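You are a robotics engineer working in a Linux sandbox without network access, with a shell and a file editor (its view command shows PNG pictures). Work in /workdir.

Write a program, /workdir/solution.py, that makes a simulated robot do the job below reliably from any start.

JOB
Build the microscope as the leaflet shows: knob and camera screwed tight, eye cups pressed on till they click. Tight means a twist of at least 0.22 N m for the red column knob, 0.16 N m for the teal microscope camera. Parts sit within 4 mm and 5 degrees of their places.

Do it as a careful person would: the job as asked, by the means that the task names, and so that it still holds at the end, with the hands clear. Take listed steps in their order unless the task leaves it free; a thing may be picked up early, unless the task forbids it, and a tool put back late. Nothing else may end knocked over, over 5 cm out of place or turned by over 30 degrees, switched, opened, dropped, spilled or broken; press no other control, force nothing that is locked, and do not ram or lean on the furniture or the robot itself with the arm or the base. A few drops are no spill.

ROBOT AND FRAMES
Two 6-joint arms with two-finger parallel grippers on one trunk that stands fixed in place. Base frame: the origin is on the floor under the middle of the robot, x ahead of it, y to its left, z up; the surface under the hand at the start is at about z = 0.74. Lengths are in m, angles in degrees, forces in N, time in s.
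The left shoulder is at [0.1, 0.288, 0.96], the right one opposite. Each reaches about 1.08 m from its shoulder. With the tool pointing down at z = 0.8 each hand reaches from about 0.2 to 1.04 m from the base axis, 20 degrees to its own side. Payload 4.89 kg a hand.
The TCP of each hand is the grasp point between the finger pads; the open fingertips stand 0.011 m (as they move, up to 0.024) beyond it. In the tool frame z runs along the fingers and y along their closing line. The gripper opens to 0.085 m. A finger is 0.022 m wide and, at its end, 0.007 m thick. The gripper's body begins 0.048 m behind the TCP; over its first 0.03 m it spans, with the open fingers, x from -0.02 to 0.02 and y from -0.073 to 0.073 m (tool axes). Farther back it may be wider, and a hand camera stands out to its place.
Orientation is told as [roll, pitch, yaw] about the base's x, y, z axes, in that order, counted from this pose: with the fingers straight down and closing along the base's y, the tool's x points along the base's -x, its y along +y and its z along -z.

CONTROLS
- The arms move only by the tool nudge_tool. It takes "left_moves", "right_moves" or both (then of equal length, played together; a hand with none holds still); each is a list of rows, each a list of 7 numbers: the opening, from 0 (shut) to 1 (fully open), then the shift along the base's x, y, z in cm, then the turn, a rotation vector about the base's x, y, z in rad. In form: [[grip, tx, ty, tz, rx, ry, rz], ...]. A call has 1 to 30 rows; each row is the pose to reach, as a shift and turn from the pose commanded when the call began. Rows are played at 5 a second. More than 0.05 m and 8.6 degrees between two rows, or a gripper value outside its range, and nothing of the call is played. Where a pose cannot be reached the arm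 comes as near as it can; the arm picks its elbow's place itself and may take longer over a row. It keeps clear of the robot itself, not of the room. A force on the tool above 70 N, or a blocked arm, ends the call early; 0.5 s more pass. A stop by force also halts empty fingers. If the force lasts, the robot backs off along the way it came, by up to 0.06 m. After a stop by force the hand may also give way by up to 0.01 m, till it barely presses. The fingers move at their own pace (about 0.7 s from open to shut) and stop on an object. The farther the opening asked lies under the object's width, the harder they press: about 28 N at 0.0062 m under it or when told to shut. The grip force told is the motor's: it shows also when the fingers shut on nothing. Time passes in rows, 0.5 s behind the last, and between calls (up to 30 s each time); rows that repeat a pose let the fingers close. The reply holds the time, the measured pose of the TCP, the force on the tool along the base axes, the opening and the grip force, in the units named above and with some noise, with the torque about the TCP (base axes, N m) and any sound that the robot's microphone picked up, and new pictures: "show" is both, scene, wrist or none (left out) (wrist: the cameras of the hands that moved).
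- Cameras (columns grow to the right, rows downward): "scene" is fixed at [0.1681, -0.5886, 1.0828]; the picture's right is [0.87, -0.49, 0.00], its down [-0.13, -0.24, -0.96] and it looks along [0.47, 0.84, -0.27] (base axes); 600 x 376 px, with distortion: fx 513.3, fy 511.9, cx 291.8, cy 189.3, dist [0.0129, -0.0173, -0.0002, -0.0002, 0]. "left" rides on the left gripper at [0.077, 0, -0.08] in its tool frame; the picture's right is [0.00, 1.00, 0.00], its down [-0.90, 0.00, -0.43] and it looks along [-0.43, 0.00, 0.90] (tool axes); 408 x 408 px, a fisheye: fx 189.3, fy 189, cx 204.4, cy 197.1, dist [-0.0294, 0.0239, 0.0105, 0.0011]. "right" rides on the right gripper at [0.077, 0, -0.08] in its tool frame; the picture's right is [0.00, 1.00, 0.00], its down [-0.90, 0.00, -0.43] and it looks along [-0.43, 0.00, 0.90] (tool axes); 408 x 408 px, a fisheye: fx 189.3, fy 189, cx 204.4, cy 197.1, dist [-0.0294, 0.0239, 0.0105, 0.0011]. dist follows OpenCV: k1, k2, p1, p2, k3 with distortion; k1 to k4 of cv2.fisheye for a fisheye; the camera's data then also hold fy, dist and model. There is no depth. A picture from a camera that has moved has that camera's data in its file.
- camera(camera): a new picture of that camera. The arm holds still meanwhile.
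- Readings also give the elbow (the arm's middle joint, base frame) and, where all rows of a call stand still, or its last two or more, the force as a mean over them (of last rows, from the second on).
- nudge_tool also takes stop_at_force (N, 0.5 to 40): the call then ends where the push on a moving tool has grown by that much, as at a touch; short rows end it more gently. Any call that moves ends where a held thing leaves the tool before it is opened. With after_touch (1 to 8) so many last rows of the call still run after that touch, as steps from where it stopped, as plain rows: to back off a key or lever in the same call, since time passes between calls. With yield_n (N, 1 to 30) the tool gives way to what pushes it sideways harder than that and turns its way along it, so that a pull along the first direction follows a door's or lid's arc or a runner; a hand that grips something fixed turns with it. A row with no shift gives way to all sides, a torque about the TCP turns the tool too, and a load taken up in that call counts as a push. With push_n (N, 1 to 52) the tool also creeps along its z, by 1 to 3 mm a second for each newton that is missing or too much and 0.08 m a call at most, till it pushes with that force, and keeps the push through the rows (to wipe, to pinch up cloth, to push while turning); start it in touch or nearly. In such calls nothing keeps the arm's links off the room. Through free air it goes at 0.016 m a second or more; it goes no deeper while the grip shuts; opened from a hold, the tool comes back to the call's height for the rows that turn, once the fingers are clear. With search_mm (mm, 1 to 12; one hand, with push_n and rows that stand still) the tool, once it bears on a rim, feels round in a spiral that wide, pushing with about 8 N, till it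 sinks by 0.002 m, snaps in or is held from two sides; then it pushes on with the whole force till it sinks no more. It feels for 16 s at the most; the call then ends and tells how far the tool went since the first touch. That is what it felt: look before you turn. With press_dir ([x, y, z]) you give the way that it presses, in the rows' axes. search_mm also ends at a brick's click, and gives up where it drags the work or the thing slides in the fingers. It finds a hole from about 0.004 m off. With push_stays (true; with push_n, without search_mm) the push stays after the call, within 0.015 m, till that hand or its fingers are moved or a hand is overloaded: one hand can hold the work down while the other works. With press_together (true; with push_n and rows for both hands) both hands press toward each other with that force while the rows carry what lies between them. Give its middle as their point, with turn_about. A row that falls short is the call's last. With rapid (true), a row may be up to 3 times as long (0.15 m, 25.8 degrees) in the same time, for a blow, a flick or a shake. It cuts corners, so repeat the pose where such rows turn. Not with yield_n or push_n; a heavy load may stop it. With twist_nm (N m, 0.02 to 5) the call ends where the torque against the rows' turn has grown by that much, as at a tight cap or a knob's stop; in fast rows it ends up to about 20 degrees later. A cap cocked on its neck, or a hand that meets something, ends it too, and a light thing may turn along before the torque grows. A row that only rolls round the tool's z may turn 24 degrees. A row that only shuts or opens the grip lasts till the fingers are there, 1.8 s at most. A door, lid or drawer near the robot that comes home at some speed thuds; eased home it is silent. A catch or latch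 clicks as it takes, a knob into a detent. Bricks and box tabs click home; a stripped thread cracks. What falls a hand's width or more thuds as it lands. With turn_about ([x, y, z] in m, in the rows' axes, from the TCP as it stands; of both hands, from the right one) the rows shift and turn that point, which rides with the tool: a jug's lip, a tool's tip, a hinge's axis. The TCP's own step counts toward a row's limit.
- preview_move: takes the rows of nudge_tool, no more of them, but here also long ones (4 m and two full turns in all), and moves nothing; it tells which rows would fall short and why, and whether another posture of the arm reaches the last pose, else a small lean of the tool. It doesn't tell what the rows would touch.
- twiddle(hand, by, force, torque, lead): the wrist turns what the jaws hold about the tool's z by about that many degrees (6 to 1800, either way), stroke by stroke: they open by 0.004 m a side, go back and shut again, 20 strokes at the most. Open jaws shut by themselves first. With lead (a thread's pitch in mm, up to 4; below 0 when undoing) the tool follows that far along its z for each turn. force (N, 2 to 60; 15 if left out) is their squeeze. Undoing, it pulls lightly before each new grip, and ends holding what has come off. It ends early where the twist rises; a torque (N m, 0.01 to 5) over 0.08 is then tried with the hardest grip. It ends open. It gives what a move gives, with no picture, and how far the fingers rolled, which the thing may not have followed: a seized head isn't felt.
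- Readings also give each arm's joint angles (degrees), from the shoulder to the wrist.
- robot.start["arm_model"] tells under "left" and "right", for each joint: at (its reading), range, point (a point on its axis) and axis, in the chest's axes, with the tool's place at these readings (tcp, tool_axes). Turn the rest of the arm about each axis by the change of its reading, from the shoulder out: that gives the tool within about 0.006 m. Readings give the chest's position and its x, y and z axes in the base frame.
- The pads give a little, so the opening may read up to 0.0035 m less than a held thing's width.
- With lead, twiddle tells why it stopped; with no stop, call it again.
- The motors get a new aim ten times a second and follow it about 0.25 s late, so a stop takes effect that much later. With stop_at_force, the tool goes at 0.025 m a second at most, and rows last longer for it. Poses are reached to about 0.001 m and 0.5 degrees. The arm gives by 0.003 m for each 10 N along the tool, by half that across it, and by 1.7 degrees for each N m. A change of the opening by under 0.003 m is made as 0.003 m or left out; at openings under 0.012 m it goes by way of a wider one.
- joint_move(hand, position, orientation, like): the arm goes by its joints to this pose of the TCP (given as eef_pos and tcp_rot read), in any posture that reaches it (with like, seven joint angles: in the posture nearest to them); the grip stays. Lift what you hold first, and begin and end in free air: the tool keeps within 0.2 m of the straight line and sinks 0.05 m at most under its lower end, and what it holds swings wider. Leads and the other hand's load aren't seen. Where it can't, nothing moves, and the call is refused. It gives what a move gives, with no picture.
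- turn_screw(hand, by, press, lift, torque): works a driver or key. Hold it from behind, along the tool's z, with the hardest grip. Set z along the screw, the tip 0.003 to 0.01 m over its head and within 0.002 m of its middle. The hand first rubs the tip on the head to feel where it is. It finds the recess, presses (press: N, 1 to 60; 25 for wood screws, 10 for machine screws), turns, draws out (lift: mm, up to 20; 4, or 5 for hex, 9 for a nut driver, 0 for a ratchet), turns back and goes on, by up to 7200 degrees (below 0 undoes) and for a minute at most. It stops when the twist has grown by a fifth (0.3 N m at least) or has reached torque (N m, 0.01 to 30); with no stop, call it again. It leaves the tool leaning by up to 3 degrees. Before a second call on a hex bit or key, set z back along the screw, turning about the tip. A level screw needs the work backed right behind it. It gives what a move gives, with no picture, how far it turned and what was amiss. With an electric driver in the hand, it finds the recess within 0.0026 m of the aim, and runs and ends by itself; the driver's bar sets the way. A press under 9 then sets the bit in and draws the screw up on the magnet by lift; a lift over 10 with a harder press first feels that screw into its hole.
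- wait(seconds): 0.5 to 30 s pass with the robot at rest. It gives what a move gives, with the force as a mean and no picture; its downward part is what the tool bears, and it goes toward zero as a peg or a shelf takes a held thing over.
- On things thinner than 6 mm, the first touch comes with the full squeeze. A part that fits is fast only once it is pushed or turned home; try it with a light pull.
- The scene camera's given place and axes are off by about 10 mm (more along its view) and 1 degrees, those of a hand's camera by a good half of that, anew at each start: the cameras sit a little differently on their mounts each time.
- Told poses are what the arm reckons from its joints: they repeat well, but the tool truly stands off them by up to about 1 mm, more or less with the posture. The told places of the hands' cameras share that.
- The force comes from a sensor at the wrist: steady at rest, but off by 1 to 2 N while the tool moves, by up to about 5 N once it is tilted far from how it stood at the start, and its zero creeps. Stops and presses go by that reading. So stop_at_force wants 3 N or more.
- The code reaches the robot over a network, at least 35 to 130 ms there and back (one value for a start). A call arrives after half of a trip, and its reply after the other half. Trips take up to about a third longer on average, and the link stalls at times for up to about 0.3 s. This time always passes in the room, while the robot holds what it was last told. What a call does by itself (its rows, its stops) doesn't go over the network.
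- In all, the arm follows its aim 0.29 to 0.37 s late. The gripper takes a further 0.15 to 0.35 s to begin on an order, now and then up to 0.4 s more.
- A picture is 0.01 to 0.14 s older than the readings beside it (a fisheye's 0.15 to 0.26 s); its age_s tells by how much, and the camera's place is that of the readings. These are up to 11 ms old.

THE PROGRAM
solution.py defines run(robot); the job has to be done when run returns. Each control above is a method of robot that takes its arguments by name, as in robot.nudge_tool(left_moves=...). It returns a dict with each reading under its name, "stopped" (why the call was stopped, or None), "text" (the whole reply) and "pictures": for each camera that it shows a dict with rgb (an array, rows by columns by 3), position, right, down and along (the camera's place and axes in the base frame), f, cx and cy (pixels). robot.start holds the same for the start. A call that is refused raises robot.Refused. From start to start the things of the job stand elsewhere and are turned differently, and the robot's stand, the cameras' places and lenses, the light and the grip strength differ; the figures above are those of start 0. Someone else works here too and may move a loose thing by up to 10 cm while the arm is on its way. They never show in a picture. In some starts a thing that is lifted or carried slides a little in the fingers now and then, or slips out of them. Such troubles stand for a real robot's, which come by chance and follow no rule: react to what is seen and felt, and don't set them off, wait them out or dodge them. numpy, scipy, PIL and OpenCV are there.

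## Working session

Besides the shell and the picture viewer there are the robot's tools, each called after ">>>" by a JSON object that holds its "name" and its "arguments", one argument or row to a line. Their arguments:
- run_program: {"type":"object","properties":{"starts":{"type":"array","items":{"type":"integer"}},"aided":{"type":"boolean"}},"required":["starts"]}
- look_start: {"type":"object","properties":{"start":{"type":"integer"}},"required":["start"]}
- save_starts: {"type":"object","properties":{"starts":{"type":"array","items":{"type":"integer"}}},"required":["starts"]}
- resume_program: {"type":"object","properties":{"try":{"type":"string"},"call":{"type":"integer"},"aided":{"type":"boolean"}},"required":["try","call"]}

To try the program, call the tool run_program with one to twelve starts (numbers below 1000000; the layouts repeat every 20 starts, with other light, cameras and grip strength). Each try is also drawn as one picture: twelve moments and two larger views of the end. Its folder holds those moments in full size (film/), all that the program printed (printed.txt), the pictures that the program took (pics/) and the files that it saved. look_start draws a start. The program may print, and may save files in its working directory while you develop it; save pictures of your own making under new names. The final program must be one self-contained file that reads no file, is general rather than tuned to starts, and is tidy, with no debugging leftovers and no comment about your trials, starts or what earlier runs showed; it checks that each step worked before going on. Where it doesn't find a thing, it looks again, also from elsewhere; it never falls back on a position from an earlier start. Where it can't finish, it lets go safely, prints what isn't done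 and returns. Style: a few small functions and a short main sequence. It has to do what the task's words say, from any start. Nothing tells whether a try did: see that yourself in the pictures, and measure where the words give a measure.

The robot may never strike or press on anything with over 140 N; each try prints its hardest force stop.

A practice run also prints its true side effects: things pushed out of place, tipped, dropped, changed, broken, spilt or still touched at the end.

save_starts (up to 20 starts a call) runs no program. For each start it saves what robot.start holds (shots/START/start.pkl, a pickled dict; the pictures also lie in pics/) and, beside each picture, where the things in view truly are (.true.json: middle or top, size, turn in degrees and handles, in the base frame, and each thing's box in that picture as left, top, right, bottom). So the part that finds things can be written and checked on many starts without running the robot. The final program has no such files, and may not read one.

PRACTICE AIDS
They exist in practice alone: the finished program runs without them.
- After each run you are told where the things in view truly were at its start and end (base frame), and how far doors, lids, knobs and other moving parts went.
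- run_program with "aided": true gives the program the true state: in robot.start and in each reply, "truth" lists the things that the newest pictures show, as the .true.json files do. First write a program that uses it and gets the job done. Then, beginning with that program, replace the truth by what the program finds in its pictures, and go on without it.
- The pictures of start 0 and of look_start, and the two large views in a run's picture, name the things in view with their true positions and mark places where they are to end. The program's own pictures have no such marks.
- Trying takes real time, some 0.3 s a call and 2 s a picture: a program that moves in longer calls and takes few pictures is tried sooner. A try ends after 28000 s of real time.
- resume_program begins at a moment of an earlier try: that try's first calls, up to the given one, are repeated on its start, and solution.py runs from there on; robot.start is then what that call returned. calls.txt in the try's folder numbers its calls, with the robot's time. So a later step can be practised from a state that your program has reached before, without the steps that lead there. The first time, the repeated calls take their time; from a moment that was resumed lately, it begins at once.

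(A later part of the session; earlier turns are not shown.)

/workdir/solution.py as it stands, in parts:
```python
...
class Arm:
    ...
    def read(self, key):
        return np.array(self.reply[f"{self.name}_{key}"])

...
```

```bash
cd /workdir && ls && wc solution.py && awk 'length($0)>120' solution.py | wc -l && python -c "import ast;ast.parse(open('solution.py').read())" && grep -n "#D" solution.py | head
```

```text
M.npy
a.txt
an.py
an2.py
an3.py
ba.py
bench0.py
build.sh
cal.json
cal2.py
chk.sh
ed.py
fake.py
final_037.py
fit3.py
fit4.py
g.py
geo.py
leaf.py
lib0.py
load.py
mk.py
mkworlds.py
mounts.pkl
mounts2.pkl
ortho.py
pics
pm.json
pm.py
runs
rv.py
sh.sh
shots
smoke.py
sol.py
solution.py
src
src_old
st.py
start0
t.py
t1.py
t2.py
t3.py
t_adj.py
t_again.py
t_arm.py
t_col.py
t_cup.py
t_dbg.py
t_drag.py
t_eq.py
t_fall.py
t_find.py
t_gap.py
t_gap2.py
t_h2.py
t_hold.py
t_j2.py
t_j3.py
t_jig.py
t_k.py
t_k2.py
t_lean.py
t_lean2.py
t_map.py
t_mc.py
t_mc2.py
t_mc3.py
t_obs.py
t_plan.py
t_r2.py
t_ring.py
t_route.py
t_seat.py
t_sl.py
t_slid.py
t_slips.py
t_v.py
t_ver.py
t_w.py
t_why.py
top.py
tr.py
v
vw.py
wall.py
worlds.pkl
 1695 10923 84243 solution.py
0
```

>>> {"name": "run_program", "arguments": {
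  "starts": [601,603,604,605,606,608,610,614,615,617]
}}

```text
start 601: the program ran to its end; ended at 1927 s after 660 calls; force stops 0; side effects: none; picture: runs/039_start601/film.png
truly, at the start (base frame, m): microscope base middle [0.653, 0.303, 0.84], turned -85.0 degrees; white heat pad middle [0.76, 0.15, 0.744], turned -164.0 degrees; blue board holder middle [0.501, 0.55, 0.746], turned -159.0 degrees; beige jaw middle [0.469, 0.654, 0.752], turned -5.0 degrees; beige jaw middle [0.497, 0.395, 0.752], turned -90.0 degrees; long spacer middle [0.482, 0.331, 0.76], turned 155.0 degrees; ring light middle [0.652, 0.626, 0.754], turned 7.0 degrees; focus arm middle [0.695, 0.48, 0.765], turned -88.0 degrees; short spacer middle [0.49, -0.063, 0.751], turned 22.0 degrees; zoom body middle [0.629, 0.132, 0.782], turned -117.0 degrees; binocular head middle [0.704, 0.006, 0.77], turned -33.0 degrees; eyepiece middle [0.781, -0.113, 0.764], turned -41.0 degrees; eyepiece middle [0.669, -0.129, 0.764], turned -107.0 degrees; camera adapter middle [0.54, 0.164, 0.761], turned 47.0 degrees; red column knob middle [0.543, 0.061, 0.748], turned -75.0 degrees; rubber eye cup middle [0.589, -0.123, 0.747], turned -129.0 degrees
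truly, at the end (base frame, m): microscope base middle [0.653, 0.303, 0.84], turned -85.0 degrees; white heat pad middle [0.618, 0.3, 0.762], turned 95.0 degrees; blue board holder middle [0.618, 0.3, 0.772], turned 95.0 degrees; beige jaw middle [0.621, 0.273, 0.778], turned -86.0 degrees; long spacer middle [0.728, 0.309, 0.808], turned 95.0 degrees; ring light middle [0.665, 0.304, 0.842], turned -86.0 degrees; focus arm middle [0.668, 0.304, 0.881], turned -85.0 degrees; short spacer middle [0.728, 0.309, 0.917], turned 95.0 degrees; zoom body middle [0.619, 0.3, 0.883], turned 95.0 degrees; binocular head middle [0.613, 0.299, 0.945], turned -85.0 degrees; eyepiece middle [0.58, 0.328, 0.972], turned 31.0 degrees; eyepiece middle [0.585, 0.266, 0.972], turned -113.0 degrees; camera adapter middle [0.637, 0.301, 0.969], turned -123.0 degrees; red column knob middle [0.728, 0.309, 0.936], turned -172.0 degrees; rubber eye cup middle [0.567, 0.327, 0.994], turned 67.0 degrees; rubber eye cup middle [0.573, 0.265, 0.994], turned -154.0 degrees
ring light: the ring light slipped out of the hand
eye cup: the eye cup slipped out of the hand
eye cup: the eye cup did not click
eye cup: the eye cup slipped out of the hand
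eye cup: the eye cup did not click
The microscope is built.

start 603: the program ran to its end; ended at 1059 s after 456 calls; force stops 0; side effects: none; picture: runs/039_start603/film.png
truly, at the start (base frame, m): microscope base middle [0.647, 0.293, 0.84], turned -85.0 degrees; white heat pad middle [0.609, 0.113, 0.744], turned 4.0 degrees; blue board holder middle [0.464, 0.219, 0.746], turned 96.0 degrees; beige jaw middle [0.577, 0.507, 0.752], turned 107.0 degrees; beige jaw middle [0.505, 0.573, 0.752], turned -154.0 degrees; long spacer middle [0.479, 0.066, 0.76], turned 12.0 degrees; ring light middle [0.669, 0.614, 0.754], turned -69.0 degrees; focus arm middle [0.731, 0.473, 0.765], turned -85.0 degrees; short spacer middle [0.565, -0.07, 0.751], turned -142.0 degrees; zoom body middle [0.471, 0.421, 0.782], turned 14.0 degrees; binocular head middle [0.881, -0.058, 0.77], turned -179.0 degrees; eyepiece middle [0.757, 0.124, 0.764], turned -159.0 degrees; eyepiece middle [0.759, -0.021, 0.764], turned -67.0 degrees; camera adapter middle [0.797, 0.037, 0.761], turned 131.0 degrees; red column knob middle [0.537, -0.143, 0.748], turned -97.0 degrees; rubber eye cup middle [0.461, -0.068, 0.747], turned 85.0 degrees
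truly, at the end (base frame, m): microscope base middle [0.647, 0.293, 0.84], turned -85.0 degrees; white heat pad middle [0.612, 0.291, 0.762], turned -85.0 degrees; blue board holder middle [0.612, 0.291, 0.772], turned 94.0 degrees; beige jaw middle [0.615, 0.263, 0.778], turned 94.0 degrees; beige jaw middle [0.61, 0.319, 0.778], turned 94.0 degrees; long spacer middle [0.722, 0.299, 0.808], turned 5.0 degrees; ring light middle [0.659, 0.294, 0.842], turned -85.0 degrees; focus arm middle [0.662, 0.295, 0.881], turned -85.0 degrees; short spacer middle [0.722, 0.299, 0.917], turned -85.0 degrees; zoom body middle [0.613, 0.29, 0.883], turned -85.0 degrees; binocular head middle [0.607, 0.29, 0.945], turned -85.0 degrees; eyepiece middle [0.579, 0.257, 0.972], turned -154.0 degrees; eyepiece middle [0.574, 0.318, 0.972], turned -37.0 degrees; camera adapter middle [0.631, 0.292, 0.969], turned -39.0 degrees; red column knob middle [0.722, 0.3, 0.936], turned 75.0 degrees; rubber eye cup middle [0.562, 0.317, 0.994], turned 135.0 degrees
eyepiece: the eyepiece slipped out of the hand
eye cup: the eye cup slipped out of the hand
The microscope is built.

start 604: the program ran to its end; ended at 1061 s after 451 calls; force stops 0; side effects: none; picture: runs/039_start604/film.png
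truly, at the start (base frame, m): microscope base middle [0.591, 0.344, 0.84], turned -94.0 degrees; white heat pad middle [0.695, 0.165, 0.744], turned -91.0 degrees; blue board holder middle [0.458, 0.546, 0.746], turned -61.0 degrees; beige jaw middle [0.466, 0.671, 0.752], turned 0.0 degrees; beige jaw middle [0.408, 0.382, 0.752], turned 111.0 degrees; long spacer middle [0.506, -0.076, 0.76], turned 16.0 degrees; ring light middle [0.796, 0.681, 0.754], turned 79.0 degrees; focus arm middle [0.632, 0.515, 0.765], turned -78.0 degrees; short spacer middle [0.383, 0.132, 0.751], turned -168.0 degrees; zoom body middle [0.589, 0.186, 0.782], turned -109.0 degrees; binocular head middle [0.81, -0.007, 0.77], turned 30.0 degrees; eyepiece middle [0.489, 0.049, 0.764], turned -19.0 degrees; eyepiece middle [0.688, -0.039, 0.764], turned 29.0 degrees; camera adapter middle [0.414, 0.231, 0.761], turned 160.0 degrees; red column knob middle [0.546, 0.008, 0.748], turned 168.0 degrees; rubber eye cup middle [0.423, 0.005, 0.747], turned 147.0 degrees
truly, at the end (base frame, m): microscope base middle [0.592, 0.344, 0.84], turned -94.0 degrees; white heat pad middle [0.557, 0.347, 0.762], turned 86.0 degrees; blue board holder middle [0.557, 0.347, 0.772], turned -94.0 degrees; beige jaw middle [0.56, 0.375, 0.778], turned -94.0 degrees; beige jaw middle [0.555, 0.32, 0.778], turned 86.0 degrees; long spacer middle [0.666, 0.338, 0.808], turned -5.0 degrees; ring light middle [0.603, 0.344, 0.842], turned -94.0 degrees; focus arm middle [0.607, 0.343, 0.881], turned -95.0 degrees; short spacer middle [0.667, 0.338, 0.917], turned 176.0 degrees; zoom body middle [0.557, 0.347, 0.883], turned -95.0 degrees; binocular head middle [0.551, 0.347, 0.945], turned -95.0 degrees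; eyepiece middle [0.518, 0.319, 0.972], turned 26.0 degrees; eyepiece middle [0.523, 0.381, 0.972], turned 87.0 degrees; camera adapter middle [0.575, 0.345, 0.969], turned -109.0 degrees; red column knob middle [0.666, 0.339, 0.936], turned 93.0 degrees; rubber eye cup middle [0.506, 0.32, 0.993], turned -171.0 degrees
eyepiece: something is not as it was
The microscope is built.

start 605: the program ran to its end; ended at 959 s after 411 calls; force stops 0; side effects: none; picture: runs/039_start605/film.png
truly, at the start (base frame, m): microscope base middle [0.563, 0.285, 0.84], turned -93.0 degrees; white heat pad middle [0.745, 0.279, 0.744], turned -74.0 degrees; blue board holder middle [0.489, 0.468, 0.746], turned -94.0 degrees; beige jaw middle [0.428, 0.556, 0.752], turned -91.0 degrees; beige jaw middle [0.503, 0.657, 0.752], turned -64.0 degrees; long spacer middle [0.399, 0.465, 0.76], turned -14.0 degrees; ring light middle [0.645, 0.621, 0.754], turned 121.0 degrees; focus arm middle [0.667, 0.476, 0.765], turned -97.0 degrees; short spacer middle [0.506, -0.021, 0.751], turned 78.0 degrees; zoom body middle [0.552, 0.132, 0.782], turned -79.0 degrees; binocular head middle [0.835, -0.02, 0.77], turned -51.0 degrees; eyepiece middle [0.459, 0.114, 0.764], turned -91.0 degrees; eyepiece middle [0.679, 0.155, 0.764], turned -92.0 degrees; camera adapter middle [0.744, 0.379, 0.761], turned -168.0 degrees; red column knob middle [0.4, 0.071, 0.748], turned -12.0 degrees; rubber eye cup middle [0.466, 0.054, 0.747], turned -163.0 degrees
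truly, at the end (base frame, m): microscope base middle [0.563, 0.285, 0.84], turned -93.0 degrees; white heat pad middle [0.528, 0.287, 0.762], turned 87.0 degrees; blue board holder middle [0.529, 0.287, 0.772], turned -93.0 degrees; beige jaw middle [0.527, 0.259, 0.778], turned -94.0 degrees; ring light middle [0.575, 0.284, 0.842], turned -93.0 degrees; focus arm middle [0.579, 0.284, 0.881], turned -93.0 degrees; short spacer middle [0.639, 0.281, 0.917], turned 87.0 degrees; zoom body middle [0.529, 0.286, 0.883], turned 87.0 degrees; binocular head middle [0.523, 0.287, 0.945], turned -93.0 degrees; eyepiece middle [0.494, 0.319, 0.972], turned -67.0 degrees; eyepiece middle [0.491, 0.257, 0.972], turned -81.0 degrees; red column knob middle [0.638, 0.281, 0.936], turned -145.0 degrees; rubber eye cup middle [0.482, 0.32, 0.993], turned -120.0 degrees; rubber eye cup middle [0.479, 0.258, 0.993], turned -145.0 degrees; teal microscope camera middle [0.548, 0.286, 1.004], turned 87.0 degrees
The microscope is built.

start 606: the program ran to its end; ended at 1035 s after 445 calls; force stops 0; side effects: none; picture: runs/039_start606/film.png
truly, at the start (base frame, m): microscope base middle [0.708, 0.337, 0.84], turned -92.0 degrees; white heat pad middle [0.81, 0.126, 0.744], turned -86.0 degrees; blue board holder middle [0.609, 0.626, 0.746], turned -164.0 degrees; beige jaw middle [0.566, 0.728, 0.752], turned -95.0 degrees; beige jaw middle [0.497, 0.591, 0.752], turned -166.0 degrees; long spacer middle [0.729, 0.145, 0.76], turned -94.0 degrees; ring light middle [0.807, 0.677, 0.754], turned -177.0 degrees; focus arm middle [0.676, 0.511, 0.765], turned 99.0 degrees; short spacer middle [0.672, 0.038, 0.751], turned -89.0 degrees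; zoom body middle [0.535, 0.41, 0.782], turned -80.0 degrees; binocular head middle [0.847, -0.017, 0.77], turned -76.0 degrees; eyepiece middle [0.646, 0.103, 0.764], turned 10.0 degrees; eyepiece middle [0.553, 0.1, 0.764], turned 58.0 degrees; camera adapter middle [0.497, 0.139, 0.761], turned 146.0 degrees; red column knob middle [0.732, 0.054, 0.748], turned 98.0 degrees; rubber eye cup middle [0.561, -0.084, 0.747], turned -101.0 degrees
truly, at the end (base frame, m): microscope base middle [0.708, 0.337, 0.84], turned -92.0 degrees; white heat pad middle [0.673, 0.338, 0.762], turned 88.0 degrees; blue board holder middle [0.673, 0.338, 0.772], turned -92.0 degrees; beige jaw middle [0.674, 0.366, 0.778], turned -92.0 degrees; beige jaw middle [0.672, 0.31, 0.778], turned 88.0 degrees; long spacer middle [0.783, 0.334, 0.808], turned -92.0 degrees; ring light middle [0.72, 0.337, 0.841], turned -92.0 degrees; focus arm middle [0.723, 0.336, 0.88], turned -92.0 degrees; short spacer middle [0.783, 0.334, 0.917], turned -2.0 degrees; zoom body middle [0.673, 0.338, 0.882], turned -92.0 degrees; binocular head middle [0.666, 0.338, 0.944], turned -92.0 degrees; eyepiece middle [0.635, 0.308, 0.97], turned 26.0 degrees; eyepiece middle [0.637, 0.37, 0.97], turned 88.0 degrees; camera adapter middle [0.691, 0.338, 0.968], turned -29.0 degrees; red column knob middle [0.783, 0.334, 0.936], turned -93.0 degrees; rubber eye cup middle [0.622, 0.309, 0.991], turned -80.0 degrees
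eye cup: the eye cup slipped out of the hand
adapter: the adapter slipped out of the hand
The microscope is built.

start 608: the program ran to its end; ended at 1963 s after 693 calls; force stops 0; side effects: none; picture: runs/039_start608/film.png
truly, at the start (base frame, m): microscope base middle [0.724, 0.234, 0.84], turned -87.0 degrees; white heat pad middle [0.864, 0.063, 0.744], turned -93.0 degrees; blue board holder middle [0.641, 0.595, 0.746], turned 162.0 degrees; beige jaw middle [0.595, 0.383, 0.752], turned 8.0 degrees; beige jaw middle [0.571, 0.513, 0.752], turned 154.0 degrees; long spacer middle [0.57, 0.147, 0.76], turned 149.0 degrees; ring light middle [0.85, 0.593, 0.754], turned 42.0 degrees; focus arm middle [0.831, 0.384, 0.765], turned -86.0 degrees; short spacer middle [0.722, -0.163, 0.751], turned 162.0 degrees; zoom body middle [0.559, 0.028, 0.782], turned 165.0 degrees; binocular head middle [0.996, -0.058, 0.77], turned 166.0 degrees; eyepiece middle [0.698, -0.078, 0.764], turned 34.0 degrees; eyepiece middle [0.763, -0.047, 0.764], turned -92.0 degrees; camera adapter middle [0.658, 0.391, 0.761], turned -6.0 degrees; red column knob middle [0.853, -0.151, 0.748], turned 115.0 degrees; rubber eye cup middle [0.615, -0.118, 0.747], turned 100.0 degrees
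truly, at the end (base frame, m): microscope base middle [0.724, 0.234, 0.84], turned -87.0 degrees; white heat pad middle [0.689, 0.232, 0.762], turned -87.0 degrees; blue board holder middle [0.689, 0.233, 0.772], turned 93.0 degrees; beige jaw middle [0.691, 0.205, 0.778], turned -87.0 degrees; beige jaw middle [0.688, 0.261, 0.778], turned 93.0 degrees; long spacer middle [0.799, 0.238, 0.808], turned -177.0 degrees; ring light middle [0.736, 0.235, 0.841], turned -87.0 degrees; focus arm middle [0.739, 0.235, 0.88], turned -87.0 degrees; short spacer middle [0.799, 0.238, 0.917], turned -177.0 degrees; zoom body middle [0.689, 0.233, 0.882], turned 93.0 degrees; binocular head middle [0.682, 0.232, 0.944], turned -87.0 degrees; eyepiece middle [0.653, 0.2, 0.97], turned 57.0 degrees; eyepiece middle [0.65, 0.262, 0.97], turned -55.0 degrees; red column knob middle [0.799, 0.238, 0.936], turned -148.0 degrees; rubber eye cup middle [0.64, 0.199, 0.992], turned 118.0 degrees; rubber eye cup middle [0.638, 0.261, 0.992], turned -30.0 degrees
jaw: the jaw did not go in
jaw: the jaw slipped out of the hand
jaw: the jaw slipped out of the hand
knob: the knob slipped out of the hand
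knob: the knob slipped out of the hand
knob: something is not as it was
knob: something is not as it was
eyepiece: the eyepiece slipped out of the hand
The microscope is built.

start 610: the program ran to its end; ended at 1004 s after 432 calls; force stops 0; side effects: none; picture: runs/039_start610/film.png
truly, at the start (base frame, m): microscope base middle [0.666, 0.335, 0.84], turned -94.0 degrees; white heat pad middle [0.799, 0.124, 0.744], turned -69.0 degrees; blue board holder middle [0.517, 0.506, 0.746], turned -126.0 degrees; beige jaw middle [0.48, 0.713, 0.752], turned 66.0 degrees; beige jaw middle [0.594, 0.636, 0.752], turned 100.0 degrees; long spacer middle [0.564, 0.141, 0.76], turned 34.0 degrees; ring light middle [0.828, 0.67, 0.754], turned 88.0 degrees; focus arm middle [0.741, 0.529, 0.765], turned 135.0 degrees; short spacer middle [0.501, 0.208, 0.751], turned 159.0 degrees; zoom body middle [0.687, 0.129, 0.782], turned -7.0 degrees; binocular head middle [0.925, 0.035, 0.77], turned 109.0 degrees; eyepiece middle [0.691, -0.004, 0.764], turned -176.0 degrees; eyepiece middle [0.718, 0.054, 0.764], turned -111.0 degrees; camera adapter middle [0.485, 0.39, 0.761], turned 33.0 degrees; red column knob middle [0.48, 0.141, 0.748], turned 107.0 degrees; rubber eye cup middle [0.539, -0.009, 0.747], turned 41.0 degrees
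truly, at the end (base frame, m): microscope base middle [0.666, 0.335, 0.84], turned -94.0 degrees; white heat pad middle [0.631, 0.337, 0.762], turned 86.0 degrees; blue board holder middle [0.632, 0.337, 0.772], turned -94.0 degrees; beige jaw middle [0.634, 0.365, 0.778], turned 86.0 degrees; beige jaw middle [0.63, 0.309, 0.778], turned 86.0 degrees; long spacer middle [0.741, 0.331, 0.808], turned 87.0 degrees; ring light middle [0.678, 0.335, 0.842], turned -94.0 degrees; focus arm middle [0.681, 0.334, 0.881], turned -94.0 degrees; short spacer middle [0.741, 0.33, 0.917], turned 176.0 degrees; zoom body middle [0.632, 0.337, 0.883], turned 86.0 degrees; binocular head middle [0.626, 0.337, 0.945], turned -94.0 degrees; eyepiece middle [0.598, 0.37, 0.972], turned -130.0 degrees; eyepiece middle [0.594, 0.309, 0.972], turned -100.0 degrees; camera adapter middle [0.65, 0.336, 0.969], turned -178.0 degrees; red column knob middle [0.741, 0.331, 0.936], turned 41.0 degrees; rubber eye cup middle [0.581, 0.309, 0.994], turned 73.0 degrees
ring light: the ring light has shifted in the hand
zoom body: the zoom body slipped out of the hand
The microscope is built.

start 614: the program ran to its end; ended at 1212 s after 506 calls; force stops 0; side effects: none; picture: runs/039_start614/film.png
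truly, at the start (base frame, m): microscope base middle [0.575, 0.292, 0.84], turned -90.0 degrees; white heat pad middle [0.547, -0.046, 0.744], turned -172.0 degrees; blue board holder middle [0.513, 0.455, 0.746], turned 94.0 degrees; beige jaw middle [0.421, 0.584, 0.752], turned -110.0 degrees; beige jaw middle [0.437, 0.458, 0.752], turned 56.0 degrees; long spacer middle [0.423, -0.062, 0.76], turned 31.0 degrees; ring light middle [0.7, 0.656, 0.754], turned -110.0 degrees; focus arm middle [0.667, 0.502, 0.765], turned 116.0 degrees; short spacer middle [0.387, 0.023, 0.751], turned 61.0 degrees; zoom body middle [0.623, 0.13, 0.782], turned -81.0 degrees; binocular head middle [0.668, 0.001, 0.77], turned -92.0 degrees; eyepiece middle [0.424, 0.368, 0.764], turned 73.0 degrees; eyepiece middle [0.549, 0.106, 0.764], turned -22.0 degrees; camera adapter middle [0.406, 0.207, 0.761], turned -170.0 degrees; red column knob middle [0.445, 0.137, 0.748], turned -49.0 degrees; rubber eye cup middle [0.462, 0.04, 0.747], turned -33.0 degrees
truly, at the end (base frame, m): microscope base middle [0.575, 0.293, 0.84], turned -90.0 degrees; white heat pad middle [0.54, 0.293, 0.762], turned -90.0 degrees; blue board holder middle [0.541, 0.293, 0.772], turned 90.0 degrees; ring light middle [0.587, 0.292, 0.841], turned -90.0 degrees; focus arm middle [0.59, 0.293, 0.88], turned -90.0 degrees; short spacer middle [0.65, 0.293, 0.917], turned 90.0 degrees; zoom body middle [0.541, 0.293, 0.882], turned 90.0 degrees; binocular head middle [0.534, 0.293, 0.944], turned -90.0 degrees; eyepiece middle [0.503, 0.262, 0.97], turned 64.0 degrees; eyepiece middle [0.503, 0.324, 0.97], turned -8.0 degrees; red column knob middle [0.65, 0.293, 0.936], turned -81.0 degrees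; rubber eye cup middle [0.49, 0.324, 0.991], turned -21.0 degrees; rubber eye cup middle [0.491, 0.262, 0.992], turned -144.0 degrees; teal microscope camera middle [0.557, 0.293, 1.003], turned -91.0 degrees
board holder: the hand did not get hold of the board holder
long spacer: the long spacer did not go in
eye cup: the eye cup slipped out of the hand
The microscope is built.

start 615: the program ran to its end; ended at 1126 s after 477 calls; force stops 0; side effects: none; picture: runs/039_start615/film.png
truly, at the start (base frame, m): microscope base middle [0.727, 0.281, 0.84], turned -93.0 degrees; white heat pad middle [0.874, 0.111, 0.744], turned -66.0 degrees; blue board holder middle [0.6, 0.476, 0.746], turned -155.0 degrees; beige jaw middle [0.623, 0.587, 0.752], turned 119.0 degrees; beige jaw middle [0.841, 0.64, 0.752], turned 43.0 degrees; long spacer middle [0.569, 0.36, 0.76], turned 67.0 degrees; ring light middle [0.805, 0.55, 0.754], turned 86.0 degrees; focus arm middle [0.769, 0.442, 0.765], turned -94.0 degrees; short spacer middle [0.693, 0.029, 0.751], turned -78.0 degrees; zoom body middle [0.552, 0.261, 0.782], turned -37.0 degrees; binocular head middle [0.912, -0.06, 0.77], turned -55.0 degrees; eyepiece middle [0.891, 0.292, 0.764], turned -48.0 degrees; eyepiece middle [0.74, -0.138, 0.764], turned 103.0 degrees; camera adapter middle [0.511, 0.378, 0.761], turned -93.0 degrees; red column knob middle [0.778, 0.021, 0.748], turned -125.0 degrees; rubber eye cup middle [0.597, 0.021, 0.747], turned 103.0 degrees
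truly, at the end (base frame, m): microscope base middle [0.727, 0.281, 0.84], turned -93.0 degrees; white heat pad middle [0.692, 0.282, 0.762], turned 87.0 degrees; blue board holder middle [0.692, 0.283, 0.772], turned -93.0 degrees; beige jaw middle [0.691, 0.255, 0.778], turned 87.0 degrees; beige jaw middle [0.694, 0.311, 0.778], turned 88.0 degrees; long spacer middle [0.802, 0.278, 0.808], turned 177.0 degrees; ring light middle [0.739, 0.281, 0.842], turned -93.0 degrees; focus arm middle [0.743, 0.28, 0.881], turned -93.0 degrees; short spacer middle [0.803, 0.277, 0.917], turned -3.0 degrees; zoom body middle [0.693, 0.282, 0.883], turned 87.0 degrees; binocular head middle [0.687, 0.283, 0.945], turned -93.0 degrees; eyepiece middle [0.655, 0.253, 0.972], turned -15.0 degrees; eyepiece middle [0.658, 0.315, 0.972], turned 141.0 degrees; camera adapter middle [0.712, 0.281, 0.969], turned 153.0 degrees; red column knob middle [0.802, 0.278, 0.936], turned -175.0 degrees; rubber eye cup middle [0.646, 0.316, 0.993], turned 142.0 degrees
board holder: the hand did not get hold of the board holder
ring light: the ring light has shifted in the hand
ring light: the ring light slipped out of the hand
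The microscope is built.

start 617: the program ran to its end; ended at 757 s after 217 calls; force stops 0; side effects: none; picture: runs/039_start617/film.png
truly, at the start (base frame, m): microscope base middle [0.729, 0.251, 0.84], turned -93.0 degrees; white heat pad middle [0.875, 0.051, 0.744], turned -66.0 degrees; blue board holder middle [0.612, 0.621, 0.746], turned 174.0 degrees; beige jaw middle [0.854, 0.599, 0.752], turned -90.0 degrees; beige jaw middle [0.582, 0.487, 0.752], turned 134.0 degrees; long spacer middle [0.546, 0.182, 0.76], turned -111.0 degrees; ring light middle [0.767, 0.524, 0.754], turned -89.0 degrees; focus arm middle [0.785, 0.426, 0.765], turned -91.0 degrees; short spacer middle [0.663, 0.097, 0.751], turned -27.0 degrees; zoom body middle [0.552, 0.331, 0.782], turned -146.0 degrees; binocular head middle [0.942, -0.115, 0.77], turned 80.0 degrees; eyepiece middle [0.71, -0.126, 0.764], turned -68.0 degrees; eyepiece middle [0.756, 0.014, 0.764], turned 28.0 degrees; camera adapter middle [0.897, 0.199, 0.761], turned -167.0 degrees; red column knob middle [0.731, 0.112, 0.748], turned 35.0 degrees; rubber eye cup middle [0.842, -0.095, 0.747], turned -27.0 degrees
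truly, at the end (base frame, m): microscope base middle [0.729, 0.251, 0.84], turned -93.0 degrees; white heat pad middle [0.694, 0.253, 0.762], turned 87.0 degrees; blue board holder middle [0.694, 0.253, 0.772], turned 87.0 degrees; beige jaw middle [0.695, 0.282, 0.778], turned -94.0 degrees; beige jaw middle [0.693, 0.225, 0.778], turned 87.0 degrees; long spacer middle [0.804, 0.247, 0.808], turned -93.0 degrees; ring light middle [0.699, 0.253, 0.801], turned -84.0 degrees; focus arm middle [0.785, 0.426, 0.765], turned -91.0 degrees; short spacer middle [0.663, 0.097, 0.751], turned -27.0 degrees; zoom body middle [0.552, 0.331, 0.782], turned -146.0 degrees; binocular head middle [0.942, -0.115, 0.77], turned 80.0 degrees; eyepiece middle [0.71, -0.126, 0.764], turned -68.0 degrees; eyepiece middle [0.756, 0.014, 0.764], turned 28.0 degrees; camera adapter middle [0.897, 0.199, 0.761], turned -167.0 degrees; red column knob middle [0.731, 0.112, 0.748], turned 35.0 degrees; rubber eye cup middle [0.842, -0.095, 0.747], turned -27.0 degrees
ring light: the ring light does not sit right
Stopped, as the ring light is not to be found. Not fitted: ring light, focus arm, short spacer, knob, zoom body, head, eyepiece, eyepiece, eye cup, eye cup, adapter, camera
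```

View /workdir/runs/039_start617/film.png

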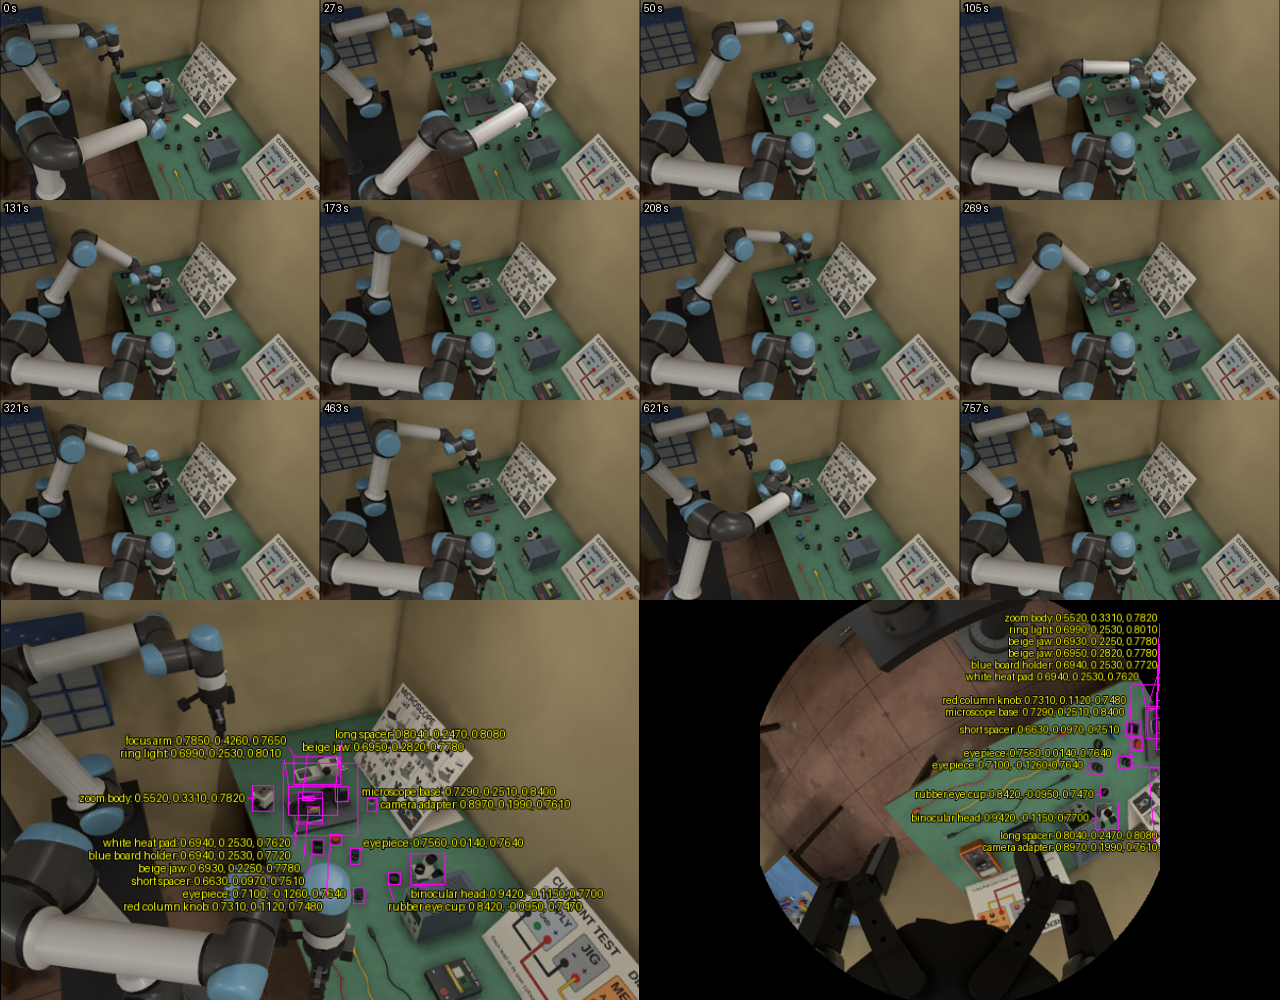

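```bash
cd /workdir && ls runs/039_start617 runs/039_start617/film && ls runs/039_start617/pics | tail -40 && tail -75 runs/039_start617/calls.txt | cut -c1-200
```

```text
runs/039_start617:
calls.txt
film
film.png
pics
printed.txt
solution.py

runs/039_start617/film:
00_0s.png
01_27s.png
02_50s.png
03_105s.png
04_131s.png
05_173s.png
06_208s.png
07_269s.png
08_321s.png
09_463s.png
10_621s.png
11_757s.png
209_right.json
209_right.png
211_right.json
211_right.png
213_right.json
213_right.png
216_right.json
216_right.png
219_right.json
219_right.png
221_right.json
221_right.png
223_right.json
223_right.png
225_right.json
225_right.png
227_right.json
227_right.png
229_right.json
229_right.png
232_left.json
232_left.png
235_left.json
235_left.png
237_left.json
237_left.png
239_left.json
239_left.png
241_left.json
241_left.png
243_left.json
243_left.png
246_left.json
246_left.png
248_left.json
248_left.png
250_left.json
250_left.png
253_left.json
253_left.png
143 377.1 s nudge_tool
144 379.4 s nudge_tool
145 379.5 s camera
146 411.1 s nudge_tool
147 411.3 s camera
148 415.4 s nudge_tool
149 415.5 s camera
150 419.0 s nudge_tool
151 419.1 s camera
152 425.9 s nudge_tool
153 428.2 s nudge_tool
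154 428.3 s camera
155 462.6 s nudge_tool
156 462.7 s camera
157 466.5 s nudge_tool
158 466.6 s camera
159 470.0 s nudge_tool
160 470.1 s camera
161 476.9 s nudge_tool
162 479.4 s nudge_tool
163 479.5 s camera
164 514.0 s nudge_tool
165 514.2 s camera
166 518.5 s nudge_tool
167 518.6 s camera
168 522.0 s nudge_tool
169 522.1 s camera
170 528.9 s nudge_tool
171 530.6 s nudge_tool
172 530.8 s camera
173 564.5 s nudge_tool
174 569.0 s nudge_tool
175 569.1 s camera
176 573.3 s nudge_tool
177 573.4 s camera
178 577.0 s nudge_tool
179 577.1 s camera
180 583.8 s nudge_tool
181 586.1 s nudge_tool
182 586.2 s camera
183 620.9 s nudge_tool
184 621.1 s camera
185 624.6 s nudge_tool
186 624.8 s camera
187 628.7 s nudge_tool
188 628.8 s camera
189 633.8 s nudge_tool
190 634.0 s camera
191 638.1 s nudge_tool
192 638.2 s camera
193 642.4 s nudge_tool
194 642.5 s camera
195 646.8 s nudge_tool
196 650.6 s nudge_tool
197 650.7 s camera
198 654.4 s nudge_tool
199 654.5 s camera
200 658.5 s nudge_tool
201 658.6 s camera
202 663.1 s nudge_tool
203 663.2 s camera
204 667.2 s nudge_tool
205 667.3 s camera
206 671.0 s nudge_tool
207 671.3 s camera
208 704.8 s nudge_tool
209 704.9 s camera
210 709.0 s nudge_tool
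211 709.2 s camera
212 712.7 s nudge_tool
213 712.8 s camera
214 719.6 s nudge_tool
215 722.0 s nudge_tool
216 722.1 s camera
217 756.6 s nudge_tool
```

```bash
cd /workdir && sed -n 100,145p runs/039_start617/calls.txt | cut -c1-200 | tr '\n' ';'; echo; ls runs/039_start617/pics | grep png | tr '\n' ' '; cat st.py | head -60
```

```text
100 258.4 s nudge_tool;101 265.1 s nudge_tool;102 269.4 s nudge_tool;103 271.4 s nudge_tool;104 273.3 s nudge_tool;105 273.4 s camera;106 277.8 s nudge_tool;107 277.9 s camera;108 279.8 s nudge_tool;109 283.3 s nudge_tool;110 284.8 s nudge_tool;111 286.3 s nudge_tool;112 289.6 s nudge_tool;113 289.7 s camera;114 291.5 s nudge_tool;115 293.0 s nudge_tool;116 295.7 s nudge_tool;117 298.0 s nudge_tool;118 304.6 s nudge_tool;119 306.5 s nudge_tool;120 307.9 s nudge_tool;121 317.6 s nudge_tool;122 319.6 s nudge_tool;123 320.9 s nudge_tool;124 333.4 s nudge_tool;125 335.3 s nudge_tool;126 337.2 s nudge_tool;127 337.4 s camera;128 339.8 s nudge_tool;129 339.9 s camera;130 344.0 s nudge_tool;131 344.1 s camera;132 347.7 s nudge_tool;133 347.8 s camera;134 354.5 s nudge_tool;135 357.0 s nudge_tool;136 357.1 s camera;137 362.2 s nudge_tool;138 362.3 s camera;139 366.4 s nudge_tool;140 366.6 s camera;141 370.1 s nudge_tool;142 370.2 s camera;143 377.1 s nudge_tool;144 379.4 s nudge_tool;145 379.5 s camera;
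000_left.png 000_right.png 000_scene.png 004_right.png 006_right.png 009_right.png 012_right.png 014_right.png 017_right.png 021_left.png 024_left.png 026_left.png 029_left.png 032_left.png 034_left.png 037_left.png 041_left.png 044_left.png 053_left.png 060_left.png 063_left.png 070_left.png 077_left.png 080_left.png 087_left.png 094_left.png 098_left.png 105_left.png 111_left.png 114_left.png 121_left.png 130_left.png 132_left.png 139_left.png 155_left.png 158_left.png 160_left.png 162_left.png 165_left.png 168_left.png 170_left.png 172_left.png 175_left.png 178_left.png 180_left.png 182_left.png 185_left.png 188_left.png 190_left.png 192_left.png 195_left.png 198_left.png 200_left.png 202_left.png 205_left.png 209_right.png 211_right.png 213_right.png 216_right.png 219_right.png 221_right.png 223_right.png 225_right.png 227_right.png 229_right.png 232_left.png 235_left.png 237_left.png 239_left.png 241_left.png 243_left.png 246_left.png 248_left.png 250_left.png 253_left.png """helpers: world from a snap or a state file"""
import pickle,numpy as np,sys
import sol as S
from sol import *
from scipy.spatial.transform import Rotation as Rot
np.set_printoptions(precision=2,suppress=True,linewidth=170)
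class R: start={}
def setpose(a,T,width=85):
    h=a.name;a.reply=dict(a.reply);a.reply.update({h+'_eef_pos':T[:3,3]/1000,h+'_tcp_rot':Rot.from_matrix((T@DOWN)[:3,:3]).as_euler('xyz',degrees=True),h+'_gripper_width':width/1000})
def restore(s):
    w=World.__new__(World);w.confirmed=set();w.tried=[];w.robot,w.arms,w.views,w.bench=R,[Arm(R,'left'),Arm(R,'right')],[],s['bench']
    w.room=[Thing(n,p,[Prism(*q) for q in sh]) for n,p,sh in s['room']]
    w.things=[Thing(n,p) for n,p in s['things']];w.built,w.builder=[w.things[i] for i in s['built']],w.arms[s['builder']]
    for t,u in zip(w.things,s.get('usual',())):t.usual=u
    for a,t in zip(w.arms,s['arms']):
        a.mount,a.opening,load,a.hold=t[0],*t[-3:];a.load=None if load is None else w.things[load]
        a.berth=max([a.pose_of([z*a.side,270,440,0,0,0]) for z in range(30,-70,-10)],key=lambda p:min(25,w.gap(a.body(p,85))));setpose(a,a.berth)
    for a in w.arms: a.berth = max([a.pose_of([z * a.side, 270, 440, 0, 0, 0]) for z in range(30, -70, -10)], key=lambda p: min(25, w.gap(a.body(p, 85))))
    return w
def snaps(run):return pickle.load(open(f'/workdir/runs/{run}/snaps.pkl','rb'))
def at(s):
    w=restore(s['state']);a=w.arms[s['hand']=='right'];setpose(a,s['tool'],s['width']);return w,a,View(a,s['picture'])
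def crop(v,P,size=110,out=420,things=(),others=()):
    """perspective view at point P, with edges of things"""
    T=v.pose;z=P-T[:3,3];d=norm(z);z=z/d;x=np.cross(T[:3,1],z);x/=norm(x);y=np.cross(z,x)
    u=(np.arange(out)-out/2+.5)*size/out;G=P+u[None,:,None]*x+u[:,None,None]*y
    im=sample(v.rgb,v.project(G),cv2.INTER_CUBIC);im=(255*(im/255.)**.7).astype(np.uint8)
    for t in things:
        pts,_=edges(t.shape,apply(inv(t.pose),T[:3,3]),1.5);W=apply(t.pose,pts);seen=np.ones(len(W),bool)
        for o in {t,*others}:seen&=~hidden(o,T[:3,3],W,-.4)
        Q=W[seen]-T[:3,3];Q=np.c_[Q@x,Q@y]/(Q@z)[:,None]*d*out/size+out/2-.5
        for q in Q:cv2.circle(im,(int(round(q[0])),int(round(q[1]))),0,(255,255,0),1)
    return im
def sheet(ims,cols,path='/workdir/v/a.png'):
    ims=list(ims)+[0*ims[0]]*(-len(ims)%cols)
    cv2.imwrite(path,np.vstack([np.hstack(ims[i:i+cols]) for i in range(0,len(ims),cols)])[:,:,::-1])
```

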